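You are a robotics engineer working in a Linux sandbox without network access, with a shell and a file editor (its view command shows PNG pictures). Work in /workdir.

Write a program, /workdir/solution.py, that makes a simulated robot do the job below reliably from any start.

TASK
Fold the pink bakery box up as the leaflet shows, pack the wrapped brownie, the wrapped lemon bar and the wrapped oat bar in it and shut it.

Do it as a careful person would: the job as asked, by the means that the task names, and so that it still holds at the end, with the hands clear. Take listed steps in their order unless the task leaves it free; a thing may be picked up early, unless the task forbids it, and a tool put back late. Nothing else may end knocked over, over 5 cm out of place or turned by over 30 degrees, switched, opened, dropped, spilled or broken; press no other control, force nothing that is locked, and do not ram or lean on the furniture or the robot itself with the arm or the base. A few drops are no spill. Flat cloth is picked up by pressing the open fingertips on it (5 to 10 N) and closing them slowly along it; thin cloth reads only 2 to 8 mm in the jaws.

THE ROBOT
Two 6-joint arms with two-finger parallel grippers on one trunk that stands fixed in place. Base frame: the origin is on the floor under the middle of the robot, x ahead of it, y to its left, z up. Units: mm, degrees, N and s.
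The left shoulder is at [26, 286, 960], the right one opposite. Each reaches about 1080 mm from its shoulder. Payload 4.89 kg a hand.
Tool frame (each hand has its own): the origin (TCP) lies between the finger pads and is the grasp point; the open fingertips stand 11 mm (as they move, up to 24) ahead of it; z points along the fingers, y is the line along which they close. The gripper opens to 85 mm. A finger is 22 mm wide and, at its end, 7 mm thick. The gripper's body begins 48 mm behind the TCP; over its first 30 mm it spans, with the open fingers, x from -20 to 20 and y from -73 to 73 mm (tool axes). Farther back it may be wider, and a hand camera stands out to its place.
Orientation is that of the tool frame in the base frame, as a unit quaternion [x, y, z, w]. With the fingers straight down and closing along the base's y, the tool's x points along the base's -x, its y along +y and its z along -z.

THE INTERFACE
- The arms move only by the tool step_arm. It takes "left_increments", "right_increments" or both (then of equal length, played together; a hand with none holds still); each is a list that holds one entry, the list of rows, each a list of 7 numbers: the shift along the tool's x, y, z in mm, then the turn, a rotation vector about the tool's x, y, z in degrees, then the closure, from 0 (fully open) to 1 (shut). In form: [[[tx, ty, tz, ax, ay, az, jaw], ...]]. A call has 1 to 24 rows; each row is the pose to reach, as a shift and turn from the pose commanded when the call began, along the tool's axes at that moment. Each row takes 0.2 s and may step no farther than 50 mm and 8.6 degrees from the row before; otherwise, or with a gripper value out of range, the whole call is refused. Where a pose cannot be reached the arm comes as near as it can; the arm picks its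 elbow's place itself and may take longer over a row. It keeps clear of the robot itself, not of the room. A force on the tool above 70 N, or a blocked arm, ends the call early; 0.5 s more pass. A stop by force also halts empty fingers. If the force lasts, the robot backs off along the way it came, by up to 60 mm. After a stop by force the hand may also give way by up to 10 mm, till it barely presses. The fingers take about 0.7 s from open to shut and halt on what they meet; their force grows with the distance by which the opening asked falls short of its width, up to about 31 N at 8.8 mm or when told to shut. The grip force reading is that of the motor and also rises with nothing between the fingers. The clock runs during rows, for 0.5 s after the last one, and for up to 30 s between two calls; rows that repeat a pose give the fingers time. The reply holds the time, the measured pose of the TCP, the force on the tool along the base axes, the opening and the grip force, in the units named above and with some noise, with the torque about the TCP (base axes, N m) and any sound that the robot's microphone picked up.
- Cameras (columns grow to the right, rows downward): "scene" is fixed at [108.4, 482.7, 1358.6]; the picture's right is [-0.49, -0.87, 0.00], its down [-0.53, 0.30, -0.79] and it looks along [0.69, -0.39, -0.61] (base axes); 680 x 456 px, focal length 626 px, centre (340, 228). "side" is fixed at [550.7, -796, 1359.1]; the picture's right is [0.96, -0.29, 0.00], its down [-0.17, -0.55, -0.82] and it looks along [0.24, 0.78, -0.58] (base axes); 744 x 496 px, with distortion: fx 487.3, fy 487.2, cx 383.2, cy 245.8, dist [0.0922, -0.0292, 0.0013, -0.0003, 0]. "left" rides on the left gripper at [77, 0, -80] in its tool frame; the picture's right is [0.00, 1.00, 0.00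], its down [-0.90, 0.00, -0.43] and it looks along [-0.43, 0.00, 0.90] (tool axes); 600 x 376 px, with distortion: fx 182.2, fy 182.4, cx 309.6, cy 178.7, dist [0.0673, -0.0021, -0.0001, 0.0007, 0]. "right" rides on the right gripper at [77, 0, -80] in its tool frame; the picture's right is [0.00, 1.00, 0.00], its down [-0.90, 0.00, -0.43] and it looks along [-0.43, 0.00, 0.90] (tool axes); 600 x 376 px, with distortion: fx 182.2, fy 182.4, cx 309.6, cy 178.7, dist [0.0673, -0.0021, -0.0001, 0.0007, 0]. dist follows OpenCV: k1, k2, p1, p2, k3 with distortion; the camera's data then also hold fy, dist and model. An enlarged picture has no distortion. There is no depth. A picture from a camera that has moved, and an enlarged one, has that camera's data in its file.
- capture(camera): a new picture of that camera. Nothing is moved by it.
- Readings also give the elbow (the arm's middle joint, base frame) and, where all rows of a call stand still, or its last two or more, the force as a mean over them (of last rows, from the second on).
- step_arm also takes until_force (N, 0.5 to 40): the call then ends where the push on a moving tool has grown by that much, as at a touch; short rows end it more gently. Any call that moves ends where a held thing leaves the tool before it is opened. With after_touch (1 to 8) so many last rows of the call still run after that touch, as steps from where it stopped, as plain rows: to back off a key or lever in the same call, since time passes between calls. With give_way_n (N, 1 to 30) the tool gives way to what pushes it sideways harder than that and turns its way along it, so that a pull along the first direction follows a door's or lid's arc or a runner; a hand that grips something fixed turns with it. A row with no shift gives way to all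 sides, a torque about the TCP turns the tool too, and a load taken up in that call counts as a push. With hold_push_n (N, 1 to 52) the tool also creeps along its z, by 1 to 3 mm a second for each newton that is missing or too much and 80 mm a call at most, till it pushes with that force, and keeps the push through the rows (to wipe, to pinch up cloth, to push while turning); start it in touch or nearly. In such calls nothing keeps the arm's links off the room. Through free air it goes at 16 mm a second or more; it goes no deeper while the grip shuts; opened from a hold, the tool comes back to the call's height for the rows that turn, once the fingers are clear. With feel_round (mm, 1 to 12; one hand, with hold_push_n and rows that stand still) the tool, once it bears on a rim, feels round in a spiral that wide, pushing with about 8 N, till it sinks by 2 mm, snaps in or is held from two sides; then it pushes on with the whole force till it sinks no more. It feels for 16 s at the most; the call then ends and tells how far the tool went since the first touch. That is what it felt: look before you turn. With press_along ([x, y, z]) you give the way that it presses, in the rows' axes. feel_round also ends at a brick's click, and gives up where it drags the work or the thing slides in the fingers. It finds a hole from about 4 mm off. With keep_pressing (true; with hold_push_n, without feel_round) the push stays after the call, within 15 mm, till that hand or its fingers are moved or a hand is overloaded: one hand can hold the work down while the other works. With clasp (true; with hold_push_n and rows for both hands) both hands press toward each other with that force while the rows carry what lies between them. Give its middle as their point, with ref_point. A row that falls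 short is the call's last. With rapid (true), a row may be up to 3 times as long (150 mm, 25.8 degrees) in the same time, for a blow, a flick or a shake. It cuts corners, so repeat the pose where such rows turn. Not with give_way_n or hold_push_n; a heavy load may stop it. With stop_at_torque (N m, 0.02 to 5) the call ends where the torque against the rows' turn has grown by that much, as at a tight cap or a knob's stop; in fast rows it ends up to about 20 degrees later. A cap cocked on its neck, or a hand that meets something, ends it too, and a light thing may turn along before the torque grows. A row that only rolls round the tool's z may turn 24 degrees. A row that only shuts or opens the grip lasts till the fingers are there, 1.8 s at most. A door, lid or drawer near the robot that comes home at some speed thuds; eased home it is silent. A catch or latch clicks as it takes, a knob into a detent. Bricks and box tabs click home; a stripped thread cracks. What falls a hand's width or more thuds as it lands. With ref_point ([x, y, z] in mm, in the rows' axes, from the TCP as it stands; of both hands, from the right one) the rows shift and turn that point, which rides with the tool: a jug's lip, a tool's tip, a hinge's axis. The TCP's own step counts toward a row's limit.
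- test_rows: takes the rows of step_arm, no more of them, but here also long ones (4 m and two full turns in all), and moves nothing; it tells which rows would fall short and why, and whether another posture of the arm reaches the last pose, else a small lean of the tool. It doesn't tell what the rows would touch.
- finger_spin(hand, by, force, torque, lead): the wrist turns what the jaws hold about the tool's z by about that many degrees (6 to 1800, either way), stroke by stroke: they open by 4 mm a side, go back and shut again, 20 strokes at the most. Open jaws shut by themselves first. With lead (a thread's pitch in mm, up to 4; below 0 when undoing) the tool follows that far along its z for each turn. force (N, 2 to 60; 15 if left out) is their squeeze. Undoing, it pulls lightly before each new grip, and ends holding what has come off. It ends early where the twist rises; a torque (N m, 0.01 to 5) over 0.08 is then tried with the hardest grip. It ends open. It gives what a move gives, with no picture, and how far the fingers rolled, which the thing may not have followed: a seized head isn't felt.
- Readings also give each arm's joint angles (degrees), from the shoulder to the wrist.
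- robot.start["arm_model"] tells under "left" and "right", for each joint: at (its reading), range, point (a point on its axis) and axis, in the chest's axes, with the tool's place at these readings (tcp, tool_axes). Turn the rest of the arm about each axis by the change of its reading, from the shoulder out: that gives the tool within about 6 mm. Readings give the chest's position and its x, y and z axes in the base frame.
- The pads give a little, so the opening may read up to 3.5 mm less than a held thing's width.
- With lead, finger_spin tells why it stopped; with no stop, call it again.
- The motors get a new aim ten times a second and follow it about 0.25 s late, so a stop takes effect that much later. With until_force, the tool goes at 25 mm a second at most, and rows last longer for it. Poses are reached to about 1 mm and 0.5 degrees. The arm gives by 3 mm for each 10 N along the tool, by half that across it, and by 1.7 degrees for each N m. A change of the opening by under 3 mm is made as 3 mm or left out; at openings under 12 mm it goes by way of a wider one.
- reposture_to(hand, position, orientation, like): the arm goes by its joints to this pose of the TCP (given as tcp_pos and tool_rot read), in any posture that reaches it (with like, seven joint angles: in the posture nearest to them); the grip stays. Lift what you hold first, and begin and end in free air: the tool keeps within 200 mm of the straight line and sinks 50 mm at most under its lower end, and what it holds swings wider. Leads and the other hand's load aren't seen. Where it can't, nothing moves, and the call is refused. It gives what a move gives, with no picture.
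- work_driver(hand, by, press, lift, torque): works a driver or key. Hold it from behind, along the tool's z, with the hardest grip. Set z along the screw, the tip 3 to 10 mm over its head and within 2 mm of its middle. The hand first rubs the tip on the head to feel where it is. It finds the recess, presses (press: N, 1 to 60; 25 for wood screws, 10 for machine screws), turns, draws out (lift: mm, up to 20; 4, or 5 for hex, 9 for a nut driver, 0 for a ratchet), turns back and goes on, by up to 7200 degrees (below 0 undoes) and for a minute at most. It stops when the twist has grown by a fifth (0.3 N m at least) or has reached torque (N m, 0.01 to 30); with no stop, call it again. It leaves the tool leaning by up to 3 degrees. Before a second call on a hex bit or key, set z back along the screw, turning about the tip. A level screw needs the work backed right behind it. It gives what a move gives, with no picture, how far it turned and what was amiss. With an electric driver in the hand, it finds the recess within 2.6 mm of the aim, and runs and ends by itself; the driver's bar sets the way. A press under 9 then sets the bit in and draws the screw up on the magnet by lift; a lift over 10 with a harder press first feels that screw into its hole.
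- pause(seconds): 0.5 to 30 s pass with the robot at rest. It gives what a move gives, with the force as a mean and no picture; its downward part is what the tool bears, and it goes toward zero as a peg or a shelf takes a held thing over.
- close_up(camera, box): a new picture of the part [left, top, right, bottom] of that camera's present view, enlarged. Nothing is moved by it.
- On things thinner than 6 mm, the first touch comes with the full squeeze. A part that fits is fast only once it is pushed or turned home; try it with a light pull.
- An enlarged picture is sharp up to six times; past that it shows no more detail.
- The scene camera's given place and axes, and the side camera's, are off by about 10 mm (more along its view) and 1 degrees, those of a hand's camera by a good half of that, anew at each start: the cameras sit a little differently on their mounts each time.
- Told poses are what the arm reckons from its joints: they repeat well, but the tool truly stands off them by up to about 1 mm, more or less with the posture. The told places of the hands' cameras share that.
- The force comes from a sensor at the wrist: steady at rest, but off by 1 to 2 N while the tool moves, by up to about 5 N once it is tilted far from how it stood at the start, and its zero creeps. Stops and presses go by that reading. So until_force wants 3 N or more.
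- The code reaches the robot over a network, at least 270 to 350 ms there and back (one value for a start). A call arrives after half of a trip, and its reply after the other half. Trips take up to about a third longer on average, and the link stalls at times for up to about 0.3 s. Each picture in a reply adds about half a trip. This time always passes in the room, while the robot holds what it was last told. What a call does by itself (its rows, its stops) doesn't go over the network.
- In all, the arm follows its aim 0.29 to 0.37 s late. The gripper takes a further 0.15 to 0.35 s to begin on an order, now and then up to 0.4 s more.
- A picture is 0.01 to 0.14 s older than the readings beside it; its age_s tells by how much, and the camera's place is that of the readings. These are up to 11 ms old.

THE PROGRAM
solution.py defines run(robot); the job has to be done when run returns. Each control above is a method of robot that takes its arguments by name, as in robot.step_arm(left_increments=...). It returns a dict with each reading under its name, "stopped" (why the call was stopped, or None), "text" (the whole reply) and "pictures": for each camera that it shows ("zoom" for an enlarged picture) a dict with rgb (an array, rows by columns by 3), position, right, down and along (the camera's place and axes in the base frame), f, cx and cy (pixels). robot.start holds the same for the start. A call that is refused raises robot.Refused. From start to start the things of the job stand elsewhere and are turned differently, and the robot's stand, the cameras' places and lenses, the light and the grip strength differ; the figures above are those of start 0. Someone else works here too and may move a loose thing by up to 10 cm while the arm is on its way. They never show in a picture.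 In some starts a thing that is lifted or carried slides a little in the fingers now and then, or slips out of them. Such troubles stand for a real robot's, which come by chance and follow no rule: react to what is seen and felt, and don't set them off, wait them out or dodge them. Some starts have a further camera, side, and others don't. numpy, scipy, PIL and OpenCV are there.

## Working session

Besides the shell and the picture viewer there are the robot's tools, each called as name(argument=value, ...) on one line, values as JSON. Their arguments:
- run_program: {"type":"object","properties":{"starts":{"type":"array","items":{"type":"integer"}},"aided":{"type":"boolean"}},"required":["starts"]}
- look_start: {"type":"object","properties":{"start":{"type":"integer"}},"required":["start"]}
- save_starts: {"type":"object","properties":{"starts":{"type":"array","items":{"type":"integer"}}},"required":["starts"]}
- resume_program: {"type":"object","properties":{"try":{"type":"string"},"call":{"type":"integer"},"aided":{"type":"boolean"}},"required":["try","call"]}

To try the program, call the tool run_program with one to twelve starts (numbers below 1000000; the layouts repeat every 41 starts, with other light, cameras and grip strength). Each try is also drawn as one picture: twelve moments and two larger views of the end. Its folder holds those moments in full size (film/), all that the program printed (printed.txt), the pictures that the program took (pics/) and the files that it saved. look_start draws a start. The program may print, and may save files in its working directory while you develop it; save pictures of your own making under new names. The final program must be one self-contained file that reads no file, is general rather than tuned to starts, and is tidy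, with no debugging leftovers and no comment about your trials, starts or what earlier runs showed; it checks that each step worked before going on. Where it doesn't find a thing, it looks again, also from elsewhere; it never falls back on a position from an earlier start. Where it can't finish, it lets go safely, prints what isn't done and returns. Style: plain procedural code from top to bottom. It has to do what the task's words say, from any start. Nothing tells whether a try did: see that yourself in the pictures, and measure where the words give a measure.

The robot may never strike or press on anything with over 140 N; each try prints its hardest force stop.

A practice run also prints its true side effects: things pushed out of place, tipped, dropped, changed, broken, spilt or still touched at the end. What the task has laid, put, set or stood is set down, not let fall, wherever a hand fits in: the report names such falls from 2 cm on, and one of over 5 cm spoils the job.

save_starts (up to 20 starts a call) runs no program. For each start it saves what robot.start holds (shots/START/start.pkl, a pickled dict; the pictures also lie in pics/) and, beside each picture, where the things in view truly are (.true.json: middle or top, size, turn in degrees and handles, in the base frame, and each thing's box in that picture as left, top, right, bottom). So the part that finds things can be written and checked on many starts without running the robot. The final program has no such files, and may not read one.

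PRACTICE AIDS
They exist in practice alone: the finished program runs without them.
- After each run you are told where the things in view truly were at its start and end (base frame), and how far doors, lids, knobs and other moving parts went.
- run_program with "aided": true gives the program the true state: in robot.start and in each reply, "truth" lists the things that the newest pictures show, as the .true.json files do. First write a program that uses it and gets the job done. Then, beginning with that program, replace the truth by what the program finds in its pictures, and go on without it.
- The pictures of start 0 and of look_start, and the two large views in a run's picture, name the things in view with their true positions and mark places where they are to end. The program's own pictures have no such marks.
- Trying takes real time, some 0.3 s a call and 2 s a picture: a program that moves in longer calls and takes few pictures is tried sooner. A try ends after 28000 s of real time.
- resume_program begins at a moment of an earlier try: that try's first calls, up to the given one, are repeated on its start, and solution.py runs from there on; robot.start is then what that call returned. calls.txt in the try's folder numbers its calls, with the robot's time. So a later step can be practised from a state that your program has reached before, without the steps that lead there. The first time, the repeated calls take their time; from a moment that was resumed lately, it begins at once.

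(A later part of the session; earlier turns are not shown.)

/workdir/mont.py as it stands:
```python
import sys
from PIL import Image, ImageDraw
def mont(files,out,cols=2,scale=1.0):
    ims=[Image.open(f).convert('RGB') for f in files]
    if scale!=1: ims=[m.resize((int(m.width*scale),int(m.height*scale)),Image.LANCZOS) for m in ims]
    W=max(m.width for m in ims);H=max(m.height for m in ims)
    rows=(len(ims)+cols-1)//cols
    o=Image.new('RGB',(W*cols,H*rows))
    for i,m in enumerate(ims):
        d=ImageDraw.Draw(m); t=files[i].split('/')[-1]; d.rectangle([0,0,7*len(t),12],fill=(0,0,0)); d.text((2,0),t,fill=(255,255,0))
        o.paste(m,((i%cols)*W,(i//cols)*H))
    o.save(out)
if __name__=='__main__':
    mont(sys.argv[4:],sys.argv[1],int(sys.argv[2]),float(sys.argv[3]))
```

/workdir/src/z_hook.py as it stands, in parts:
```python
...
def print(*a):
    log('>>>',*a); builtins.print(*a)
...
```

```bash
cd /workdir && cat src/c_move.py src/d_bars.py
```

```text
# ---------------------------------------------------------------- moving
# A pose is (place of the TCP, the tool's axes, opening); None keeps what is commanded.

def other(hand):
    return HANDS[hand == 'left']


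def own(hand):
    """The direction, in box axes, of the end of the blank at which this hand works."""
    return -V if hand == state['front'] else V


def shoulder(hand):
    """Where the arm's first axis meets the plane of the table."""
    point = vec(*state['robot'].start['arm_model'][hand]['point'][0])
    return vec(*(point + state['robot'].start['chest position'])[:2], TABLE)


def lean(toward, degrees):
    """The direction of fingers that point down from a wrist that leans `toward`."""
    return -Z * np.cos(np.radians(degrees)) - unit(toward) * np.sin(np.radians(degrees))


def tip_length(gap):
    """How far the fingertips stand ahead of the TCP."""
    return np.sqrt(57.1 ** 2 - (gap / 2 - 5.5) ** 2) - 32.2


def world_pose(tip, pointing, camera_side, gap):
    x = unit(camera_side - pointing * (camera_side @ pointing))
    axes = np.column_stack([x, np.cross(pointing, x), pointing])
    return tip - pointing * tip_length(gap), axes, gap


def pose(tip, pointing, camera_side, gap, pad=None):
    """A pose in box axes.  `tip` lies between the fingertips, or on the one that faces `pad`."""
    axes = box_frame()[1]
    place, tool, _ = world_pose(to_world(tip), axes @ pointing, axes @ camera_side, gap)
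    if pad is not None:
        place = place + tool[:, 1] * np.sign(tool[:, 1] @ axes @ pad) * gap / 2
    return place, tool, gap


def shifted(start, shift):
    return start[0] + shift, start[1], start[2]


def measured(hand):
    readings = state['readings']
    return (vec(*readings[hand + '_tcp_pos']),
            Rotation.from_quat(readings[hand + '_tool_rot']).as_matrix(), state[hand][2])


def tip_of(hand):
    place, tool, gap = measured(hand)
    return to_box(place + tool[:, 2] * tip_length(gap))


def force_on(hand):
    return vec(*state['readings'][hand + '_contact_force']) @ box_frame()[1]


def gap_of(hand):
    return state['readings'][hand + '_finger_gap']


def twist(start, end):
    return Rotation.from_matrix(start[1].T @ end[1]).as_rotvec(degrees=True)


def spaced(paths, mm, deg):
    """Cut the hands' paths into equally many rows of at most `mm` and `deg`."""
    rows = {hand: [state[hand]] for hand in paths}
    for i in range(max(map(len, paths.values()))):
        legs = {}
        for hand, path in paths.items():
            start, end = rows[hand][-1], path[min(i, len(path) - 1)]
            legs[hand] = start, [a if b is None else b for a, b in zip(start, end)]
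        count = max(max(np.linalg.norm(b[0] - a[0]) / mm, np.linalg.norm(twist(a, b)) / deg)
                    for a, b in legs.values())
        count = max(1, int(np.ceil(count - 1e-6)))
        for hand, (a, b) in legs.items():
            for share in np.arange(1, count + 1) / count:
                part = Rotation.from_rotvec(twist(a, b) * share, degrees=True).as_matrix()
                rows[hand].append((a[0] + (b[0] - a[0]) * share, a[1] @ part, b[2]))
    return {hand: poses[1:] for hand, poses in rows.items()}


def note(reply):
    state['readings'].update(reply)
    state['clicks'] += reply['text'].count('click')
    return reply


def move(paths, mm=40, deg=8, **options):
    """Play the hands' paths together.  True if a touch that was asked for ended them."""
    rows = spaced(paths, mm, deg)
    while all(rows.values()):
        call = {hand: poses[:24] for hand, poses in rows.items()}
        increments = {
            hand + '_increments': [[[*((p[0] - state[hand][0]) @ state[hand][1]).tolist(),
                                     *twist(state[hand], p).tolist(),
                                     float(np.clip(1 - p[2] / 85, 0, 1))] for p in poses]]
            for hand, poses in call.items()}
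        reply = note(state['robot'].step_arm(**increments, **options))
        short = 'out of reach' in reply['text'] or 'approached' in reply['text']
        for hand, poses in call.items():
            state[hand] = poses[-1]
            if reply['stopped'] or short or 'hold_push_n' in options:
                state[hand] = measured(hand)
        if short:
            raise Missed('a pose is out of reach')
        if not reply['stopped']:
            rows = {hand: poses[24:] for hand, poses in rows.items()}
        elif 'as was asked' in reply['text']:
            return True
        elif 'left the tool' in reply['text'] and not state['carrying']:
            # Fingers that leave the card they pressed on count as having lost a load.
            left = [sum(np.linalg.norm(call[h][i][0] - state[h][0])
                        + np.linalg.norm(twist(state[h], call[h][i])) for h in call)
                    for i in range(min(map(len, call.values())))]
            rows = spaced({hand: rows[hand][np.argmin(left):] for hand in rows}, mm, deg)
        else:
            raise Missed(f"a move was stopped ({reply['stopped']})")
    return False


def pause(seconds):
    note(state['robot'].pause(seconds=seconds))


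def press(paths, force, **options):
    """Play paths while the hands push straight down with this force."""
    state['pressing'].update(paths)
    down = -Z @ state[next(iter(paths))][1]
    move(paths, hold_push_n=force, press_along=down.tolist(), **options)


def release(hands):
    """Lift the hands that were pressing, and learn where their commands now stand."""
    hands = [hand for hand in hands if hand in state['pressing']]
    if hands:
        move({hand: [shifted(state[hand], 45 * Z)] for hand in hands})
        state.update({hand: measured(hand) for hand in hands})
        state['pressing'].difference_update(hands)


def camera_bearing(tool):
    """Where the hand's camera stands round the wrist; 0 is toward the robot."""
    return np.degrees(np.arctan2(-tool[1, 0], -tool[0, 0]))


def travel(goals, height=None, **pace):
    """Go up, across and down.  The cameras turn by way of the robot's side, as the wrists must."""
    release(goals)
    height = height or max(TABLE + 110, np.vstack(box_rims())[:, 2].max() + 55)
    paths = {}
    for hand, goal in goals.items():
        up, over = (shifted(p, Z * max(0, height - p[0][2])) for p in (state[hand], goal))
        a, b = camera_bearing(up[1]), camera_bearing(over[1])
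        halfway = up[1] @ Rotation.from_rotvec(twist(up, over) / 2, degrees=True).as_matrix()
        if abs(a - b) > 100:
            halfway = turn(Z, (a + b) / 2) @ world_pose(Z, -Z, -X, 0)[1]
        paths[hand] = [up, ((up[0] + over[0]) / 2, halfway, goal[2]), over, goal]
    move(paths, **pace)


def aside(hand, distance):
    """A pose above the hand's own end of the work, out of the other one's way."""
    side = 1 if hand == 'left' else -1
    return world_pose(vec(660, known['y'] + side * distance, TABLE + 210), -Z, side * Y, 45)


def pin(hand, u, v, z=3, tilt=30, force=35):
    """Hold the card down with open fingertips until this hand is next moved."""
    at = lambda above: pose((u, v, z + above), lean(own(hand), tilt), own(hand), 45)
    raised = max(0, v - 86.6) * np.tan(np.radians(np.clip(known['back wall'], 0, 50)))
    travel({hand: at(17 + raised)})
    move({hand: [at(5)]}, mm=8)
    press({hand: [STILL] * 6}, force, keep_pressing=True)
    if abs(tip_of(hand)[2] - z - 4) > 7:
        raise Missed('the holding hand did not come down on the card')


def hold_down(hand, u, v, **how):
    """Move the other hand out of the way, then pin the card."""
    travel({other(hand): aside(other(hand), max(120, 190 - v * own(hand)[1]))})
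    pin(hand, u, v, **how)


# ---------------------------------------------------------------- finding the things

def survey(attempt=0):
    """A picture of each half of the table; later attempts are taken from other places."""
    x, y = ((590, 330), (620, 430), (560, 230))[attempt % 3]
    travel({hand: world_pose(vec(x, side * y, TABLE + 370), lean(-X, 22), -X, 85)
            for hand, side in zip(HANDS, (1, -1))})
    return [capture(hand) for hand in HANDS]


def find_blank():
    """Find the flat blank and give the hands their roles."""
    for attempt in range(3):
        pics = survey(attempt)
        search_box(pics, range(-180, 180, 3))
        fits = []
        for heading in known['heading'] + vec(0, 180):
            known.update(dict.fromkeys(mount('left') + mount('right'), 0.0))
            search_box(pics, heading + np.arange(-6, 7, 2))
            fits.append((fit_box(pics, PLACE + mount('left') + mount('right')), dict(known)))
        agreement, values = max(fits, key=lambda fit: fit[0])
        known.update(values)
        if agreement > 0.5:
            state['mirror'] = 1 if bearing(known['heading'])[1] > 0 else -1
            state['back'], state['front'] = HANDS[::state['mirror']]
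            if calibrate(pics):
                return pics
    raise Stuck('the flat box was not found')


def in_box(bar):
    return np.abs(to_box(vec(*bar[:2], TABLE))).max() < 100


def find_loose_bars(count, pics=None):
    """Find this many bars on the table, looking from elsewhere while some are missing."""
    bars = []
    for attempt in range(3):
        pics = pics if pics and not attempt else survey(attempt)
        for pic, side in zip(pics, (1, -1)):
            for bar in find_bars(pic, (820, side * 340), 300, 350):
                if not in_box(bar) and all(np.linalg.norm((bar - b)[:2]) > 35 for b in bars):
                    bars.append(bar)
        if len(bars) >= count:
            state['bars'], state['survey'] = bars, pics
            return
    raise Stuck(f'only {len(bars)} of {count} bars were found on the table')


def view(v, camera_bearing=0, height=260):
    """A pose from which a hand's camera looks down on the box."""
    side = turn(Z, camera_bearing) @ -X
    place = to_world((0, v, height)) - 20 * side
    return world_pose(np.clip(place, (600, -300, 0), (760, 300, np.inf)), -Z, side, 85)


def look(creases=()):
    """Find the box again and measure these creases."""
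    front, back = state['front'], state['back']
    for v, height in ((50, 250), (0, 340), (120, 300)):
        travel({front: view(v, 0, height), back: aside(back, 470)})
        pic, before = capture(front), dict(known)
        search_box([pic], known['heading'] + np.arange(-36, 37, 3))
        fit_box([pic], PLACE)
        for name in creases:
            search_crease(pic, name)
        if fit_box([pic], PLACE + list(creases)) > 0.65:
            return pic
        known.update(before)
    raise Stuck('the box was not recognised')


def calibrate(pics):
    """Learn the cameras' mounts from more pictures of the flat blank, with the wrists turned."""
    for hand in HANDS:
        for v, angle in ((150, -75), (50, 0), (-30, 75)):
            travel({hand: view(v, angle * state['mirror'], 250),
                    other(hand): aside(other(hand), 520)})
            pics = pics + [capture(hand)]
    for _ in range(2):
        agreement = fit_box(pics, PLACE + mount('left') + mount('right'))
    return agreement > 0.7


# ---------------------------------------------------------------- handling the bars

def hand_for(bar):
    return HANDS[int(bar[1] < 0)]


def bar_grip(bar, tilt=0, gap=64, above=0):
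    """The hand round a bar's middle, leaning along the bar toward its own shoulder."""
    along = bearing(bar[2])
    inward = along * np.sign(along @ (shoulder(hand_for(bar)) - vec(*bar[:2], TABLE)))
    tip = vec(*bar[:2], TABLE + 5 + 11 * np.sin(np.radians(tilt)) + above)
    return world_pose(tip, lean(inward, tilt), -along * np.sign(along[0]), 40)[:2] + (gap,)


def needed_tilt(bar):
    """The least lean at which the arm reaches a bar."""
    def stretch(tilt):
        place, tool, _ = bar_grip(bar, tilt)
        return np.linalg.norm((place - 220 * tool[:, 2] - shoulder(hand_for(bar)))[:2])

    tilts = (0, 10, 20, 30)
    return next((tilt for tilt in tilts if stretch(tilt) < 905), min(tilts, key=stretch))


def hover_over(bar, hand):
    """Come down over a bar in two stages, looking at each whether it still lies there."""
    above = 115
    for _ in range(6):
        travel({hand: bar_grip(bar, needed_tilt(bar), 85, above)},
               TABLE + 60 if above < 100 else None)
        seen = find_bars(capture(hand), bar, 130, 130)
        seen = [b for b in seen if not in_box(b)
                and all(np.linalg.norm((b - o)[:2]) > 30 for o in state['bars'] if o is not bar)]
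        if not seen and above > 100:
            break
        nearest = min(seen, key=lambda b: np.linalg.norm((b - bar)[:2]), default=bar)
        agrees = seen and (np.abs(wrap(nearest - bar, vec(1e4, 1e4, 180))) < above / 5).all()
        bar[:] = nearest
        if agrees and above < 100:
            return
        above = 40 if agrees else 115
    raise Missed('a bar was not where it had been seen')


def holds_bar(hand, tilt):
    """Is a bar's white band seen between the pads?"""
    pic, (place, tool, _) = capture(hand), measured(hand)
    along = unit(tool[:, 0] * (1, 1, 0))
    top = place + tool[:, 2] * tip_length(40) + (13 - 11 * np.sin(np.radians(tilt))) * Z
    x, y = np.meshgrid(np.arange(-9, 4), np.arange(-13, 14))
    patch = sample(pic['smooth'], project(pic, top + x[..., None] * along
                                          + y[..., None] * tool[:, 1]))
    red, green, blue = np.log((np.median(patch, axis=(0, 1)) + 8) / (pic['wood'] + 8))
    return green > 0.05 and blue - red > 0.28


def pick_up(bar):
    """Grip a bar as lightly as will lift it.  Gives the hand and its pose at the grip."""
    hand = hand_for(bar)
    travel({other(hand): aside(other(hand), 330)})
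    for opening in BAR_GRIPS:
        hover_over(bar, hand)
        at = lambda gap, above=0: bar_grip(bar, needed_tilt(bar), gap, above)
        move({hand: [at(66, 22)]}, mm=10)
        if move({hand: [at(66, 2)]}, mm=3, until_force=3.5):
            raise Missed('a finger came down on something')
        move({hand: [at(52)] * 2 + [at(46)] * 2 + [at(opening + 3.2)] * 3 + [at(opening)] * 5})
        state['carrying'] = hand
        move({hand: [at(opening, 42)] * 2}, mm=7)
        if holds_bar(hand, needed_tilt(bar)):
            return hand, at(opening)
        set_down(hand, at(opening, 20), 60)
    raise Missed('a bar was not picked up')


def set_down(hand, goal, opening):
    """Lower the held bar until it rests, let go and lift the hand."""
    move({hand: [goal]}, mm=3, until_force=3.5)
    move({hand: [(None, None, opening)] * 4})
    state['carrying'] = None
    move({hand: [shifted(state[hand], 75 * Z)]}, mm=25)


def carry(hand, goal, height):
    travel({hand: shifted(goal, 70 * Z)}, height, mm=25, deg=6)
    move({hand: [shifted(goal, 22 * Z)]}, mm=12)


# ---------------------------------------------------------------- making room

def work_place():
    """Where the box must lie for both arms to reach every panel."""
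    return vec(700, -105 * state['mirror'], 90 * state['mirror'])


def way_to_work_place(count):
    change = work_place() - box_place()
    return box_place() + np.outer(np.linspace(0, 1, count), (*change[:2], wrap(change[2])))


def in_the_way(bar):
    """Would the sliding blank, or the fingers that fold it, touch a bar that lies here?"""
    corners = bar_corners(bar)
    points = np.vstack([np.linspace(corners[i - 1], corners[i], 6) for i in range(4)])
    for place, margin in zip(way_to_work_place(9), (-99, 10, 15, 20, 20, 20, 20, 20, 38)):
        u, v, _ = to_box(points, place).T
        for half_width, start, end in ((145, -144, 295), (93, -199, 347)):
            if ((abs(u) < half_width + margin) & (v > start - margin) & (v < end + margin)).any():
                return True
    return False


def free_spot(bar):
    """The nearest bare wood within easy reach where a bar is out of the way."""
    hand, step = hand_for(bar), 5
    plane = grid((780, np.sign(bar[1]) * 420), 280, 330, step, 0)
    pic = state['survey'][HANDS.index(hand)]
    pixels = project(pic, plane)
    shade = np.log((sample(pic['smooth'], pixels) + 8) / (pic['wood'] + 8))
    table = (sample(pic['pink'], pixels) != 0) & (shade[..., 2] - shade[..., 0] < 0.42)
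    table |= np.linalg.norm(plane[..., :2] - bar[:2], axis=2) < 62
    table = cv2.morphologyEx(table.astype(np.uint8), cv2.MORPH_CLOSE, np.ones((5, 5)))
    room = cv2.distanceTransform(np.pad(table, 1), cv2.DIST_L2, 5)[1:-1, 1:-1] * step
    spots = plane[(room > 75) & (np.linalg.norm(plane - shoulder(hand), axis=2) < 880)][:, :2]
    for spot in spots[np.argsort(np.linalg.norm(spots - bar[:2], axis=1))]:
        spot = vec(*spot, bar[2])
        apart = all(np.linalg.norm((spot - b)[:2]) > 125 for b in state['bars'] if b is not bar)
        if apart and not any(in_the_way(spot + (0, dy, 0)) for dy in (-12, 12)):
            return spot
    raise Stuck('there is no free spot for a bar')


def shift_bar(bar):
    """Put a bar on a free spot."""
    hand, grip = pick_up(bar)
    spot = free_spot(bar)
    goal = shifted(grip, (spot - bar) * (1, 1, 0))
    carry(hand, goal, None if np.linalg.norm(spot - bar) > 150 else TABLE + 90)
    set_down(hand, goal, 60)
    bar[:] = spot


def clear_bars():
    for _ in range(8):
        blocking = [bar for bar in state['bars'] if in_the_way(bar) or needed_tilt(bar)]
        if not blocking:
            return
        try:
            shift_bar(max(blocking, key=lambda bar: abs(bar[1])))
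        except Missed as reason:
            let_go(reason)
            find_loose_bars(len(state['bars']))
    raise Stuck('the bars could not be moved out of the way')


def slide_box():
    """Press on the base and on the lid and slide the box to the work place."""
    starts = {}
    for hand, v in ((state['front'], 0), (state['back'], 225)):
        spot = to_world((0, v, 9))
        inward = unit(shoulder(hand) - spot * (1, 1, 0) - TABLE * Z)
        starts[hand] = world_pose(spot, lean(inward, 15), inward, 60)
    travel({hand: shifted(start, 14 * Z) for hand, start in starts.items()})
    move({hand: [start] for hand, start in starts.items()}, mm=6)
    press({hand: [STILL] * 5 for hand in starts}, 15)
    way = way_to_work_place(6)
    press({hand: [(to_world(to_box(state[hand][0]), place),
                   turn(Z, place[2] - known['heading']) @ state[hand][1], None) for place in way]
           for hand in starts}, 15, mm=8, deg=2.5)
    known.update(zip(PLACE, way[-1]))


def arrange(slack=(35, 40, 8)):
    """Bring the box to the work place if it is not there, with the bars out of its way."""
    for _ in range(6):
        clear_bars()
        if (np.abs(wrap(box_place() - work_place(), vec(1e4, 1e4, 360))) < slack).all():
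            return
        slide_box()
        look()
    raise Stuck('the box could not be slid within reach of both arms')


def let_go(reason):
    """After a miss: set down what is carried, open the hands and lift them."""
    print(f'{reason}.')
    hand, state['carrying'] = state['carrying'], None
    if hand:
        move({hand: [shifted(state[hand], Z * (TABLE + 25 - state[hand][0][2]))]},
             mm=5, until_force=4)
    release(HANDS)
    move({h: [(None, None, max(state[h][2], 48))] * 4 + [shifted(state[h], 60 * Z)[:2] + (None,)]
          for h in HANDS}, mm=20)
```

```bash
cd /workdir && cat src/e_fold.py src/f_pack.py src/y_run.py src/z_hook.py mk.sh
```

```text
# ---------------------------------------------------------------- folding

def arc(hinge, out, radius, angle):
    """A point on the outer face of a panel that is raised by this angle."""
    cos, sin, _ = bearing(angle)
    return hinge + (out * cos + Z * sin) * radius + (out * sin - Z * cos) * 1.5


def behind(hinge, out, length, angle, overlap=10):
    """Where a fingertip must be for its pad to push a raised panel on."""
    if angle < 84:
        tip = arc(hinge, out, length, angle) + lean(out, 6) * overlap
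    else:
        tip = arc(hinge, out, length - overlap, angle)
    return np.maximum(tip, (-np.inf, -np.inf, 2.5))


def pad_pose(tip, out, camera_side, gap=45):
    """The outer finger's tip at this point, its pad facing the crease."""
    return pose(tip, lean(out, 6), camera_side, gap, -out)


def pry(hand, hinge, out, length, camera_side, load=6, end=50):
    """Feel for a flat panel's edge, press a pad on it and lift it, so that it stays ajar."""
    at = lambda tip: pad_pose(tip, out, camera_side)
    edge = hinge + out * length - 1.5 * Z
    travel({hand: at(edge + 8 * out + 8 * Z)})
    move({hand: [at(edge + 8 * out - 2.5 * Z)]}, mm=1.5, until_force=3.5)
    floor = (tip_of(hand)[2] - 2) * Z
    move({hand: [at(edge + 8 * out + floor)]})
    if floor[2] > 2.2 or not move({hand: [at(edge - 7 * out + floor)]}, mm=1.2, until_force=4):
        raise Missed("the card's edge was not felt")
    hinge = hinge + floor + out * ((tip_of(hand) - edge) @ out + 22.5)
    path = [at(arc(hinge, out, length - load, angle)) for angle in np.arange(0, end + 1, 2.5)]
    move({hand: path[:1] * 2 + path + [at(arc(hinge, out, length + 10, end))]}, mm=2.5)


def get_behind(hand, name, camera_side):
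    """Bring a pad behind a panel.  Gives the pose that pushes it to an angle."""
    hinge, out = PANELS[name]['crease'], PANELS[name]['out']
    length = ((PANELS[name]['rim'] - hinge) @ out).max()
    at = lambda angle, away=0, gap=None: pad_pose(
        behind(hinge, out, length, angle) + out * away, out, camera_side,
        gap or np.interp(angle, (60, 110), (45, 25)))
    if known[name] < 13:
        pry(hand, hinge, out, length, camera_side)
        known[name] = 20
        move({hand: [shifted(at(19, 16), 45 * Z)]}, mm=20)
    else:
        travel({hand: shifted(at(known[name] - 2, 16, 45), 45 * Z)})
    move({hand: [at(known[name] - 2, 16, 45), at(known[name] - 2, 10, 45)]}, mm=15)
    return at


def overfold(hand, name, camera_side, end, seconds):
    """Push a panel well past upright and hold it, so that it springs back to about upright."""
    at = get_behind(hand, name, camera_side)
    angles = [*np.arange(known[name], end - 10, 5), *np.arange(end - 10, end + 1, 2)]
    move({hand: [at(angle) for angle in angles]}, mm=12)
    known[name] = 82
    pause(seconds)
    clear = at(85, 20, 50)
    move({hand: [at(angle) for angle in np.arange(end, 85, -12)]
          + [clear, shifted(clear, 55 * Z)]}, mm=20)


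def fold_sides():
    for side, s in SIDES.items():
        if known[f'{side} side'] < 72:
            hold_down(state['back'], -20 * s, 30)
            overfold(state['front'], f'{side} side', -V, 142, 10)


def twist_ear(hand, name):
    """Take an ear between the fingers like a fork and twist it in about its crease."""
    hinge, out = PANELS[name]['crease'] + 31.5 * Z, PANELS[name]['out']
    s = np.sign(hinge[0])

    def at(angle, gap, shift=0):
        cos, sin, _ = bearing(angle)
        along = out * cos - s * U * sin
        return pose(hinge + 45 * along + shift, -Z, s * along, gap)

    travel({hand: at(0, 45, 9 * s * U)})
    move({hand: [at(0, 7, 9 * s * U)] * 4 + [at(a, 7) for a in np.linspace(0, 150, 21)]}, mm=7)
    pause(4)
    move({hand: [at(a, 7) for a in np.linspace(150, 90, 9)] + [at(90, 0)] * 4})
    if gap_of(hand) < 1.2:
        raise Missed(f'the {name} was not between the fingers')
    known[name] = 87
    move({hand: [at(90, 24)] * 4 + [at(90, 24, 70 * Z)]}, mm=20)


def fold_ears():
    for end, holder, v in (('front', state['back'], 45), ('back', state['front'], -15)):
        ears = [f'{side} {end} ear' for side in SIDES if not known[f'{side} {end} ear']]
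        if ears:
            hold_down(holder, 0, v if end == 'front' else -115)
        for name in ears:
            twist_ear(other(holder), name)


def raise_front_wall(hand):
    """Lift the front's three panels together, to break their creases."""
    hinge = PANELS['front wall']['crease']
    if known['front wall'] + known['wall top'] < 13:
        pry(hand, vec(0, -142, 1.5), -V, 54, -U, load=4, end=55)
    else:
        travel({hand: pad_pose(vec(0, -210, 75), -V, -U)})
    at = lambda angle, away=0: pad_pose(
        np.maximum(arc(hinge, -V, 105, angle) + lean(-V, 6) * 16 - away * V, (-999, -999, 3)),
        -V, -U)
    move({hand: [shifted(at(10, 16), 70 * Z), at(10, 16)]}, mm=20)
    move({hand: [at(angle) for angle in np.arange(10, 96, 5)]})
    move({hand: [at(angle) for angle in np.arange(90, 34, -8)]
          + [at(35, 15), shifted(at(35, 15), 70 * Z)]}, mm=20)


def roll_front_wall(hand):
    """Stand the wall up with the inner finger's back, then roll the inner wall over and down."""
    hinge = PANELS['front wall']['crease']
    at = lambda tip, gap: pose(tip, -Z, -U, gap, -V)
    path = [arc(hinge, -V, 109.4, angle) - 14 * Z - 9 * V for angle in np.arange(35, 91, 5)]
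    travel({hand: at(path[0] - 8 * V, 56)}, TABLE + 130)
    path = [at(tip, 56) for tip in path]
    for angle in np.arange(5, 181, 5):
        (cos, sin, _), (half_cos, half_sin, _) = bearing(angle), bearing(angle / 2)
        v = -86.6 + 6.7 * half_sin + 38 * sin - 1.5 * cos - 6 * max(0, cos)
        z = 54.5 + 6.7 * half_cos + 38 * cos + 1.5 * sin
        gap = v + 89 + np.interp(angle, (90, 125), (12, 0)) if angle > 90 else 56
        path.append(at(vec(0, v, z), gap))
    move({hand: path})


def lock_front_wall(front, back):
    """Press the wall's top down and pinch the wall, till its two tabs click into the base."""
    astride = lambda gap: pose((-35, -83.3, 18), lean(-U, 25), -U, gap)
    on_top = lambda z: pose((48, -82, z), lean(V, 10), V, 0)
    move({front: [pose((0, -83.3, 19), -Z, -U, 15)] * 4 + [astride(15)]}, mm=5, deg=4)
    travel({back: on_top(75)})
    if not move({back: [on_top(48)]}, mm=2, until_force=5):
        raise Missed('the front wall is not up')
    clicks = state['clicks']
    for force in (24, 32, 40):
        press({back: [STILL] * 12}, force, keep_pressing=True)
        move({front: [astride(0)] * 7})
        move({front: [astride(28)] * 6})
        if state['clicks'] >= clicks + 2:
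            break
        move({front: [astride(15)] * 4})
    release([back])
    move({front: [astride(28)] * 3 + [shifted(astride(28), -70 * astride(28)[1][:, 2])]}, mm=20)


def fold_front():
    front, back = state['front'], state['back']
    hold_down(back, 0, 20)
    raise_front_wall(front)
    roll_front_wall(front)
    known.update(dict.fromkeys(('front wall', 'wall top', 'inner wall'), 90))
    lock_front_wall(front, back)
    known.update(dict.fromkeys(('near side', 'far side'), 89))


def crease_back_wall():
    """Stand the back wall up with the lid, then lay both back to get at the lid's flaps."""
    front, back = state['front'], state['back']
    hinge, flap = PANELS['back wall']['crease'], PANELS['flap']['crease']
    hold_down(front, 0, 185)
    at = get_behind(back, 'flap', -U)
    move({back: [at(angle) for angle in np.arange(20, 46, 5)]}, mm=12)
    pin(front, 0, 0)
    path = [pad_pose(behind(hinge + turn(U, angle) @ (flap - hinge), V, 44.3,
                            angle + np.interp(angle, (30, 70), (45, 27)), 14), V, -U, 55)
            for angle in np.arange(2, 91, 2.5)]
    move({back: path})
    pause(1)
    move({back: path[:9:-2] + [shifted(path[10], 25 * box_frame()[1] @ V)]})
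    known['back wall'] = 40
    pin(back, 0, 230, force=15)
    pause(6)
    known['back wall'] = 10


def fold_wings():
    wings = [f'{side} wing' for side in SIDES if known[f'{side} wing'] < 75]
    hold_down(state['front'], 0, 185)
    for name in wings:
        overfold(state['back'], name, V, 166, 8)


def fold_flap():
    """Fold the flap, then lift the lid by it.  The flap stays springy, to hold the lid shut."""
    front, back = state['front'], state['back']
    hinge, flap = PANELS['back wall']['crease'], PANELS['flap']['crease']

    def pinch(lift, angle, gap, away=0):
        along = turn(U, lift + angle) @ V
        tip = hinge + turn(U, lift) @ (flap - hinge) + along * (22 + away)
        return pose(tip, -along, -U, gap)

    hold_down(front, 0, 185)
    at = get_behind(back, 'flap', -U)
    move({back: [at(angle) for angle in np.arange(known['flap'], 106, 5)] + [at(105)]}, mm=12)
    move({back: [pinch(0, 90, 10)] * 2 + [pinch(0, 90, 0)] * 4}, mm=5)
    known['flap'] = 55
    if gap_of(back) < 1.2:
        raise Missed('the flap was not between the fingers')
    pin(front, 0, 0)
    move({back: [pinch(lift, 90 - lift / 2, 0) for lift in np.arange(3, 61, 3)]})
    pause(2)
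    move({back: [pinch(lift, 60, 0) for lift in np.arange(60, 27, -4)]
          + [pinch(28, 60, 60)] * 5 + [pinch(28, 60, 60, 50)]}, mm=20)
    known['back wall'] = 25


# ---------------------------------------------------------------- packing and shutting

def bar_lies_at(pic, u):
    """Is the pink floor covered where a bar should lie?"""
    across, along = np.meshgrid(np.arange(-10, 11, 2), np.arange(-32, 33, 2))
    points = to_world(np.dstack([u + across, along, np.full(along.shape, 21)]))
    return sample(pic['pink'], project(pic, points)).mean() < -0.5


def pack_bar(u):
    """Lay a bar on the box's floor at this distance from its middle, pointing at the lid."""
    bar = min(state['bars'], key=lambda bar: np.linalg.norm(bar[:2] - box_place()[:2]))
    hand, grip = pick_up(bar)
    state['bars'] = [b for b in state['bars'] if b is not bar]
    goal = pose((u, 0, 8), -Z, own(hand), 40)[:2] + (grip[2],)
    travel({other(hand): aside(other(hand), 470)})
    carry(hand, goal, None)
    set_down(hand, goal, 46)


def spread_bars():
    """Open the fingers between the two packed bars, to make room for the third."""
    at = lambda z, gap: pose((0, 0, z), -Z, -V, gap)
    hand = state['front']
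    travel({hand: at(32, 0)})
    if move({hand: [at(9, 0)]}, mm=3, until_force=3.5):
        raise Missed('there is no gap between the packed bars')
    move({hand: [at(9, gap) for gap in np.linspace(7, 57, 11)] + [at(9, 57)] * 3
          + [at(9, 48)] * 3 + [at(80, 48)]}, mm=25)


def pack():
    for u in (33, -33, 0):
        for _ in range(4):
            count = len(state['bars'])
            try:
                if u == 0:
                    spread_bars()
                pack_bar(u)
            except Missed as reason:
                let_go(reason)
            if bar_lies_at(look(['back wall']), u):
                break
            find_loose_bars(count)
            arrange()
        else:
            raise Stuck('a bar could not be laid in the box')


def shut_lid():
    """The back hand brings the lid up and over; the front hand guides the flap in."""
    front, back = state['front'], state['back']
    hinge, top = PANELS['back wall']['crease'], vec(0, 86.6, 54.5)

    def push(hinge, radius, angle, clearance, tilt, gap):
        tip = arc(hinge, V, radius, angle) + arc(0, V, 0, angle) / 1.5 * clearance
        return pose(tip, lean(V, tilt), -U, gap, V)

    def raising(angle):
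        return push(hinge, np.interp(angle, (45, 90), (193, 135)), angle, 5, 45, 0)

    def closing(angle):
        v = arc(top, V, 80, 90 + angle)[1]
        room = min(1, (88.3 + np.interp(angle, (45, 62), (8, 0)) - v) / 85)
        return push(top, 80, 90 + angle, np.interp(angle, (0, 45), (4, -0.5)),
                    min(45, np.degrees(np.arccos(room))), 85)

    guiding = lean(-V, 12)
    guide = lambda tip: pose(tip, guiding, -V, 0)
    flap = top + turn(U, 90 + 65) @ (163.1 * V)
    sweep = [guide(arc(flap, V, 44.3, 155 + angle) + 14 * guiding - 11 * turn(U, 12) @ V)
             for angle in np.arange(40, 101, 5)]

    hold_down(front, 0, -75, z=58, tilt=45, force=20)
    start = max(6, known['back wall'] - 10)
    travel({back: pose(arc(hinge, V, 250, start), lean(V, 45), -U, 0)})
    move({back: [raising(angle) for angle in np.arange(start, 90, 6)] + [raising(90)]
          + [closing(0)] * 3 + [closing(angle) for angle in np.arange(5, 56, 5)]}, mm=15)
    known.update({'back wall': 90, 'lid': 50})
    release([front])
    waiting = shifted(sweep[0], -25 * box_frame()[1] @ V)
    move({front: [shifted(state[front], -40 * box_frame()[1] @ V), waiting]})
    move({back: [closing(angle) for angle in np.arange(58, 71, 3)]})
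    move({front: sweep + [guide((0, -84, 62)), guide((0, -84, 55.5))]}, mm=6)
    move({back: [closing(angle) for angle in np.arange(71, 83.1, 1.5)]})
    move({front: [guide((0, -92, 66)), guide((0, -110, 90))]}, mm=10)
    move({back: [closing(angle) for angle in np.arange(84, 93.1, 1.5)]})
    known.update({'lid': 90, 'flap': 90})
    on_lid = lambda z: pose((0, -52, z), lean(-V, 20), -V, 0)
    move({front: [on_lid(90), on_lid(72)]}, mm=15)
    move({front: [on_lid(55)]}, mm=2)
    pause(10)
    move({hand: [shifted(state[hand], 6 * Z)] for hand in HANDS}, mm=2)
    move({hand: [shifted(state[hand], 70 * Z)] for hand in HANDS}, mm=20)


# ---------------------------------------------------------------- the job

def begin(robot):
    state.update(robot=robot, readings=dict(robot.start), mirror=1, clicks=0, carrying=None,
                 pressing=set())
    known.update(dict.fromkeys([*PANELS, *mount('left'), *mount('right')], 0.0))
    known.update(zip(PLACE, work_place()))
    for hand in HANDS:
        state[hand] = None, None, gap_of(hand)
        state[hand] = measured(hand)


def fold(step, least, measure=True):
    """Repeat a step until the named creases are seen to stand at their least angles."""
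    for _ in range(3):
        arrange()
        try:
            step()
        except Missed as reason:
            let_go(reason)
        look(list(least) if measure else [])
        if all(known[name] >= angle for name, angle in least.items()):
            return
    raise Stuck(f"{', '.join(least)}: not folded")


def job():
    find_loose_bars(3, find_blank())
    arrange((18, 20, 4))
    fold(fold_sides, {'near side': 72, 'far side': 72})
    fold(fold_ears, {name: 60 for name in PANELS if name.endswith('ear')}, measure=False)
    fold(fold_front, {'front wall': 80})
    fold(crease_back_wall, {'back wall': -10, 'flap': -10})
    fold(fold_wings, {'back wall': -10, 'near wing': 75, 'far wing': 75})
    fold(fold_flap, {'back wall': 12, 'flap': 35})
    pack()
    fold(shut_lid, {'lid': 84})


def run(robot):
    begin(robot)
    try:
        job()
    except (Stuck, Missed, robot.Refused) as reason:
        let_go(reason)


# ================================================================ DEV HOOK
from PIL import Image
import pickle
TR={}; TOLD={}
import builtins
def log(*a):
    with open('log.txt','a') as f: builtins.print(*a,file=f)
def print(*a):
    log('>>>',*a); builtins.print(*a)
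def _truth(r):
    for t in r.get('truth') or []: TR[t['name'].replace('pink bakery box ','')]=dict(t,t=r.get('time'))
def _angles():
    o={k:t['now'] for k,t in TR.items() if 'now' in t and abs(t['now']-TOLD.get(k,0))>1.2}
    TOLD.update(o)
    return ' '.join(''.join(w[0] for w in k.split()).upper()+f'={v:.0f}' for k,v in o.items())
def _extra(r):
    s=' | '.join(l for l in r['text'].split('\n') if not l.startswith(('time','left_','right_','chest','left joints','right joints')))
    return s.replace('the force on the tool changed by as much as was asked','touch').replace('the held thing left the tool; the commanded pose is now the measured one','LEFT')[:state.get('w',60)]
import sys
def _where():
    f=sys._getframe(2); n=[]
    while f and len(n)<4: n.append(f.f_code.co_name); f=f.f_back
    return [x for x in n if x not in ('move','_move','press','<genexpr>')][:2]
_note,_move,_capture,_fit,_pause=note,move,capture,fit_box,pause
def note(r):
    _truth(r); state['last']=r; return _note(r)
def _rep(hs,w,goal=None):
    r=state['last']; s=f"[{state['robot']._n} {r['time']:.0f}s {w[0]}]"
    for h in hs:
        s+=f" {h[0].upper()}{np.round(tip_of(h),1).tolist()}".replace(', ',',')
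        if goal and goal[h][-1][0] is not None:
            e=measured(h)[0]-goal[h][-1][0]
            if np.abs(e).max()>2: s+=f" e={np.round(e@box_frame()[1]).astype(int).tolist()}".replace(', ',',')
        s+=f" F={np.round(force_on(h),1).tolist()} g={gap_of(h)}/{r.get(h+'_grasp_force')}".replace(', ',',')
    log(s,_extra(r),_angles())
def move(paths,*a,**k):
    w=_where()
    try: return _move(paths,*a,**k)
    finally:
        if 'last' in state and (w[0] not in ('travel','release','hold_down') or state['last']['stopped'] and 'left the' not in state['last']['text'] or 'reach' in state['last']['text'] or 'hold_push_n' in k): _rep(paths,w,paths)
def pause(s):
    _pause(s); _rep(HANDS,['pause'])
NP=[0]
def capture(hand):
    r=state['robot'].capture(camera=hand); _truth(r); NP[0]+=1
    p=r['pictures'][hand]; pickle.dump((p,hand,dict(known),state['mirror'],r.get('truth'),_where()),open(f'c{NP[0]:02d}.pkl','wb'))
    return dict(classify(p,hand),n=NP[0])
def true_place():
    b=TR.get('pink bakery box')
    if not b: return None
    c=vec(*b['centre']); a=known['heading']+wrap(b['yaw']+90-known['heading'],180)
    return vec(c[0],c[1],a)
def fit_box(pics,names):
    q=_fit(pics,names); t=true_place()
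    cr={n:round(known[n]) for n in names if n in PANELS}
    log(f"fit#{[p['n'] for p in pics]} q={q:.2f} {np.round(box_place(),1).tolist()} err={None if t is None else np.round(box_place()-t,1).tolist()}",cr or '',np.round([known[n] for n in names if ' shift ' in n or ' turn ' in n],1).tolist() or '',_angles())
    p=pics[-1]; im=cv2.resize(p['rgb'],None,fx=2,fy=2,interpolation=cv2.INTER_CUBIC)
    for o in box_outlines(p): cv2.polylines(im,[np.round((o*2+.5)*8).astype(np.int32)],True,(0,255,0),1,cv2.LINE_AA,3)
    Image.fromarray(im).save(f"f{p['n']:02d}.jpg",quality=85)
    return q
_find=find_bars
def find_bars(pic,*a):
    bars=_find(pic,*a); T=[np.r_[t['centre'][:2],t['yaw']] for n,t in TR.items() if n.startswith('wrapped')]
    o=''
    for b in bars:
        o+=f' {np.round(b).astype(int).tolist()}'
        if T:
            e=min(T,key=lambda t:np.hypot(*(t-b)[:2])); o+=f"e({b[0]-e[0]:.0f},{b[1]-e[1]:.0f},{wrap(b[2]-e[2],180):.0f})"
    log(f"bars#{pic['n']}",o); return bars
def snap(name,at=(0,0,30),size=400,cam='side'):
    rb=state['robot']; c=state.setdefault('cams',{}).get(cam) or rb.start.get('pictures',{}).get(cam)
    if c is None: c=rb.capture(camera=cam)['pictures'][cam]
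    state['cams'][cam]=c
    d=to_world(at)-c['position']; z=d@c['along']
    u=c['cx']+c['f']*(d@c['right'])/z; v=c['cy']+c['f']*(d@c['down'])/z; w=size/2*c['f']/z
    H,W=c['rgb'].shape[:2]
    try: r=rb.close_up(camera=cam,box=[int(max(0,u-w)),int(max(0,v-w*.67)),int(min(W,u+w)),int(min(H,v+w*.67))])
    except Exception as e: log('snap',e); return
    _truth(r); NP[0]+=1; Image.fromarray(r['pictures']['zoom']['rgb']).save(f"s{NP[0]:02d}_{name}.png"); log('snap',name,_angles())
def true_bars():
    log('true bars',{n.split()[1]:(np.round(to_box(t['centre'])).tolist(),round(wrap(t['yaw']-known['heading'],180)),t.get('tilt')) for n,t in TR.items() if n.startswith('wrapped')})
def _wrapstage(name):
    f=globals()[name]
    def g(*a,**k):
        log(f"=== {name} at call {state['robot']._n} t={state['readings']['time']:.0f}")
        pickle.dump((dict(known),{k:v for k,v in state.items() if k not in('robot','survey','last','readings','cams')}),open(f"st{state['robot']._n}.pkl",'wb'))
        try: return f(*a,**k)
        finally:
            try: snap(name,(0,60,30),560,'side' if 'side' in state['robot'].start.get('pictures',{}) else 'scene')
            except Exception as e: log('snap failed',e)
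    globals()[name]=g
for _n in 'fold_sides fold_ears fold_front crease_back_wall fold_wings fold_flap pack shut_lid'.split(): _wrapstage(_n)
_holds=holds_bar
def holds_bar(*a):
    r=_holds(*a); log('holds',r); true_bars(); return r
#!/bin/bash
# mk.sh dev : main + hook + dev/r.py ; mk.sh hook : main + hook ; mk.sh : main only
cd /workdir
case "$1" in
dev) cat src/[a-y]_*.py src/z_hook.py dev/r.py > solution.py;;
hook) cat src/[a-y]_*.py src/z_hook.py > solution.py;;
*) cat src/[a-y]_*.py > solution.py;;
esac
python3 -m py_compile solution.py
```

```bash
cd /workdir && ls runs/028_start3 runs/028_start3/film | head -150; for s in 14 7 12; do echo "== $s"; cat runs/028_start$s/log.txt; tail -5 runs/028_start$s/calls.txt; done; grep -n "" runs/028_start3/calls.txt | sed -n 245,300p | cut -c1-220
```

```text
runs/028_start3:
c01.pkl
c02.pkl
c03.pkl
c04.pkl
c05.pkl
c06.pkl
c07.pkl
c08.pkl
c09.pkl
c10.pkl
c11.pkl
c13.pkl
c15.pkl
c17.pkl
c19.pkl
c21.pkl
c23.pkl
c24.pkl
c25.pkl
c26.pkl
c27.pkl
c28.pkl
c29.pkl
c30.pkl
c31.pkl
c32.pkl
c33.pkl
c34.pkl
c35.pkl
c38.pkl
calls.txt
f02.jpg
f08.jpg
f09.jpg
f10.jpg
f11.jpg
f13.jpg
f15.jpg
f17.jpg
f19.jpg
f21.jpg
f23.jpg
f27.jpg
f31.jpg
f35.jpg
f38.jpg
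film
film.png
log.txt
pics
printed.txt
s12_fold_sides.png
s14_fold_ears.png
s16_fold_front.png
s18_crease_back_wall.png
s20_fold_wings.png
s22_fold_flap.png
s36_pack.png
s37_shut_lid.png
solution.py
st119.pkl
st150.pkl
st181.pkl
st214.pkl
st241.pkl
st301.pkl
st41.pkl
st79.pkl

runs/028_start3/film:
00_0s.png
01_42s.png
02_67s.png
03_107s.png
04_155s.png
05_204s.png
06_295s.png
07_370s.png
08_520s.png
09_721s.png
10_800s.png
11_926s.png
== 14
fit#[1, 2] q=1.00 [758.0, -123.3, 94.4] err=[-0.0, 0.7, 0.4]  [-1.5, -2.5, 4.0, 0.2, 0.1, 0.2, 1.0, -3.1, 3.6, 0.7, 0.1, -0.0] 
fit#[1, 2] q=0.45 [750.1, 23.3, 277.5] err=[-7.9, 147.3, 3.5]  [-1.0, -0.1, 1.5, -0.1, 0.3, 0.2, 0.2, -2.7, 2.7, 0.2, -0.1, -0.1] 
[9 16s travel] L[1.9,11.3,249.0] e=[1,22,-1] F=[0.0,0.1,-0.1] g=85.1/0.2 R[-137.5,-510.5,210.0] F=[-0.8,0.4,-0.3] g=45.1/0.1 left hand out of reach, approached as far as the arm can: ro 
>>> a pose is out of reach.
[10 18s let_go] L[-0.2,12.8,257.9] e=[-2,2,-51] F=[0.1,0.1,-0.1] g=85.1/0.1 R[-137.8,-510.5,230.3] e=[0,0,-40] F=[-0.4,-0.2,-0.5] g=48.3/0.1 left hand out of reach, approached as far as the arm can: ro 
5 8.9 s capture
6 12.5 s step_arm
7 12.9 s capture
8 15.6 s step_arm
9 17.8 s step_arm
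== 7
fit#[1, 2] q=0.99 [789.1, -28.5, -104.5] err=[4.1, 4.5, 0.5]  [-5.0, 2.1, -0.8, 0.0, -0.3, -0.1, 3.4, 0.9, -1.6, 0.0, 0.3, 0.0] 
fit#[1, 2] q=0.49 [751.2, -170.1, 72.6] err=[-33.8, -137.1, -2.4]  [-2.4, 1.2, -1.1, -0.1, -0.3, -0.1, 3.6, 1.6, -0.2, -0.1, 0.2, -0.0] 
[5 8s travel] L[-16.6,106.6,255.4] e=[-17,-23,5] F=[-0.3,-0.5,0.4] g=85.1/0.1 R[5.4,535.8,210.6] F=[0.3,-1.1,0.9] g=45.2/0.1 left hand out of reach, approached as far as the arm can: ro 
>>> a pose is out of reach.
[6 10s let_go] L[-18.2,105.2,264.5] e=[-2,-1,-51] F=[-0.7,-0.3,0.2] g=85.1/0.1 R[5.8,535.8,229.9] e=[0,0,-41] F=[-0.9,-0.2,0.5] g=48.4/0.1 left hand out of reach, approached as far as the arm can: ro 
1 2.8 s step_arm
2 3.1 s capture
3 3.6 s capture
4 8.4 s step_arm
5 10.3 s step_arm
== 12
fit#[1, 2] q=0.98 [780.5, -123.1, 106.7] err=[2.5, 2.9, -0.3]  [-3.7, 2.7, 2.7, 0.1, -0.3, -0.5, 3.2, -1.7, -2.0, 0.2, 0.3, -0.1] 
fit#[1, 2] q=0.44 [740.1, 14.1, 289.3] err=[-37.9, 140.1, 2.3]  [-1.8, 3.9, -1.3, -0.2, -0.3, -0.3, 0.8, -0.7, 0.1, -0.1, 0.1, -0.0] 
[9 16s travel] L[-18.2,15.3,249.5] e=[4,19,0] F=[0.3,-0.2,0.1] g=85.2/0.1 R[-263.9,-463.6,209.7] F=[-0.0,0.3,-0.3] g=45.2/0.1 left hand out of reach, approached as far as the arm can: ro 
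>>> a pose is out of reach.
[10 18s let_go] L[-19.2,16.9,258.5] e=[-1,2,-51] F=[0.0,0.1,-0.7] g=85.2/0.0 R[-264.0,-463.7,230.1] e=[0,0,-40] F=[-0.5,0.1,-0.2] g=48.5/0.0 left hand out of reach, approached as far as the arm can: ro 
5 9.0 s capture
6 12.6 s step_arm
7 13.0 s capture
8 16.1 s step_arm
9 18.2 s step_arm
245:245 716.7 s capture
246:246 718.5 s step_arm
247:247 720.9 s step_arm
248:248 724.5 s step_arm
249:249 726.9 s step_arm
250:250 727.3 s capture
251:251 729.8 s step_arm
252:252 735.6 s step_arm
253:253 737.4 s step_arm
254:254 740.1 s step_arm
255:255 741.7 s step_arm
256:256 744.5 s step_arm
257:257 748.7 s step_arm
258:258 749.1 s capture
259:259 751.8 s step_arm
260:260 755.5 s step_arm
261:261 755.9 s capture
262:262 758.0 s step_arm
263:263 758.3 s capture
264:264 760.0 s step_arm
265:265 762.4 s step_arm
266:266 765.8 s step_arm
267:267 768.2 s step_arm
268:268 768.6 s capture
269:269 771.0 s step_arm
270:270 776.8 s step_arm
271:271 780.6 s step_arm
272:272 782.4 s step_arm
273:273 785.0 s step_arm
274:274 787.2 s step_arm
275:275 788.8 s step_arm
276:276 792.9 s step_arm
277:277 793.2 s capture
278:278 797.9 s step_arm
279:279 800.5 s step_arm
280:280 807.9 s step_arm
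281:281 811.5 s step_arm
282:282 814.1 s step_arm
283:283 814.5 s capture
284:284 816.5 s step_arm
285:285 816.9 s capture
286:286 818.7 s step_arm
287:287 821.1 s step_arm
288:288 824.5 s step_arm
289:289 826.9 s step_arm
290:290 827.3 s capture
291:291 829.7 s step_arm
292:292 835.5 s step_arm
293:293 837.7 s step_arm
294:294 839.6 s step_arm
295:295 842.2 s step_arm
296:296 844.4 s step_arm
297:297 846.0 s step_arm
298:298 850.5 s step_arm
299:299 850.9 s capture
300:300 851.7 s close_up
```

View /workdir/runs/028_start3/film.png

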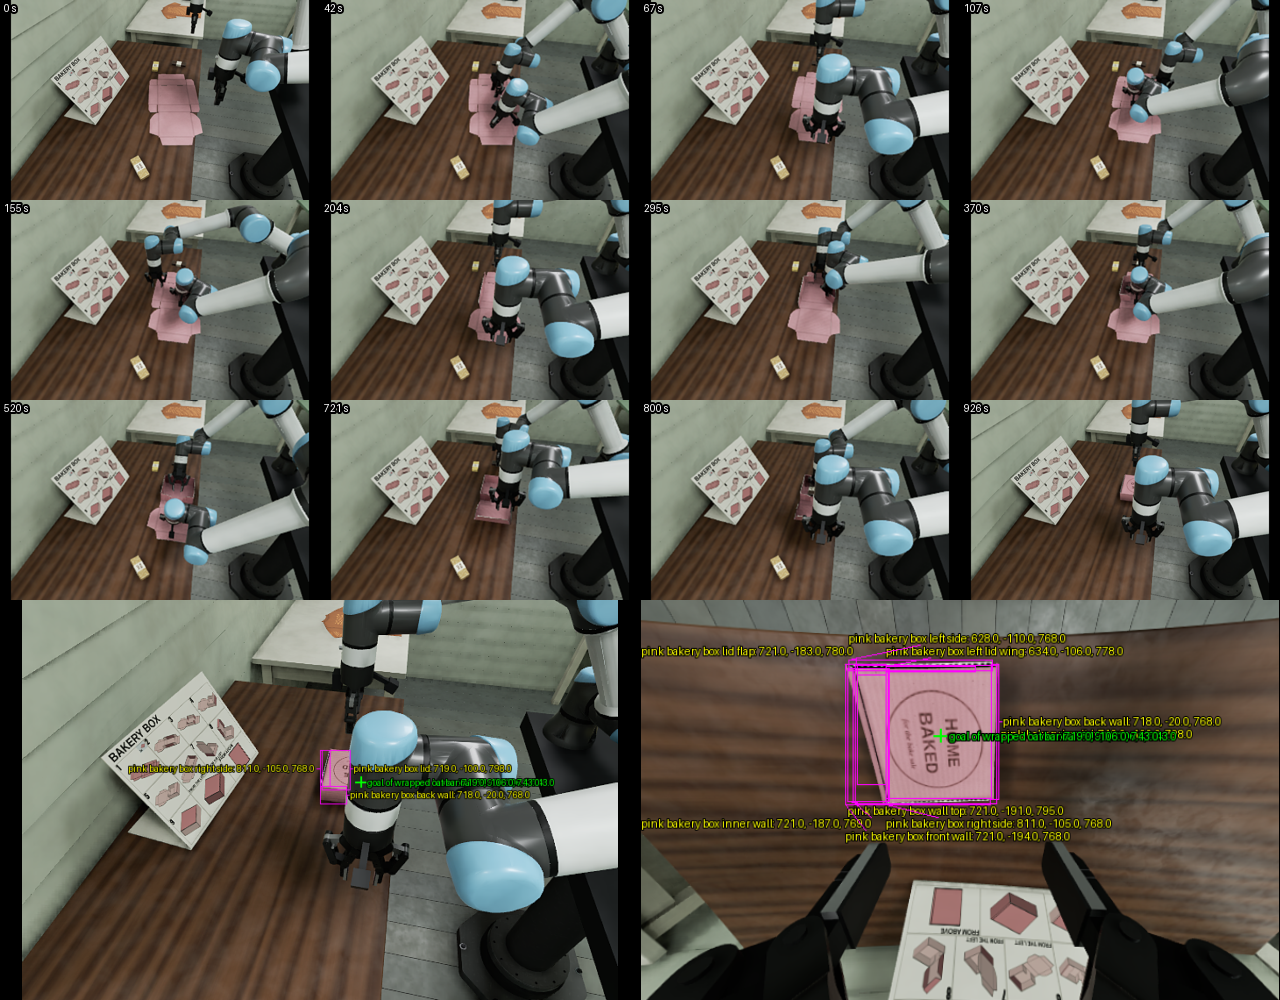

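```bash
cd /workdir && python3 mont.py /tmp/m.png 2 0.8 runs/028_start3/s22_fold_flap.png runs/028_start3/s36_pack.png runs/028_start3/s37_shut_lid.png runs/028_start3/f35.jpg; cat runs/028_start3/printed.txt; python3 -c "
from PIL import Image
print(Image.open('/tmp/m.png').size)"
```

```text
a move was stopped (stopped in row 8 (right hand): the held thing left the tool; the commanded pose is now the measured one).
(1920, 1202)
```

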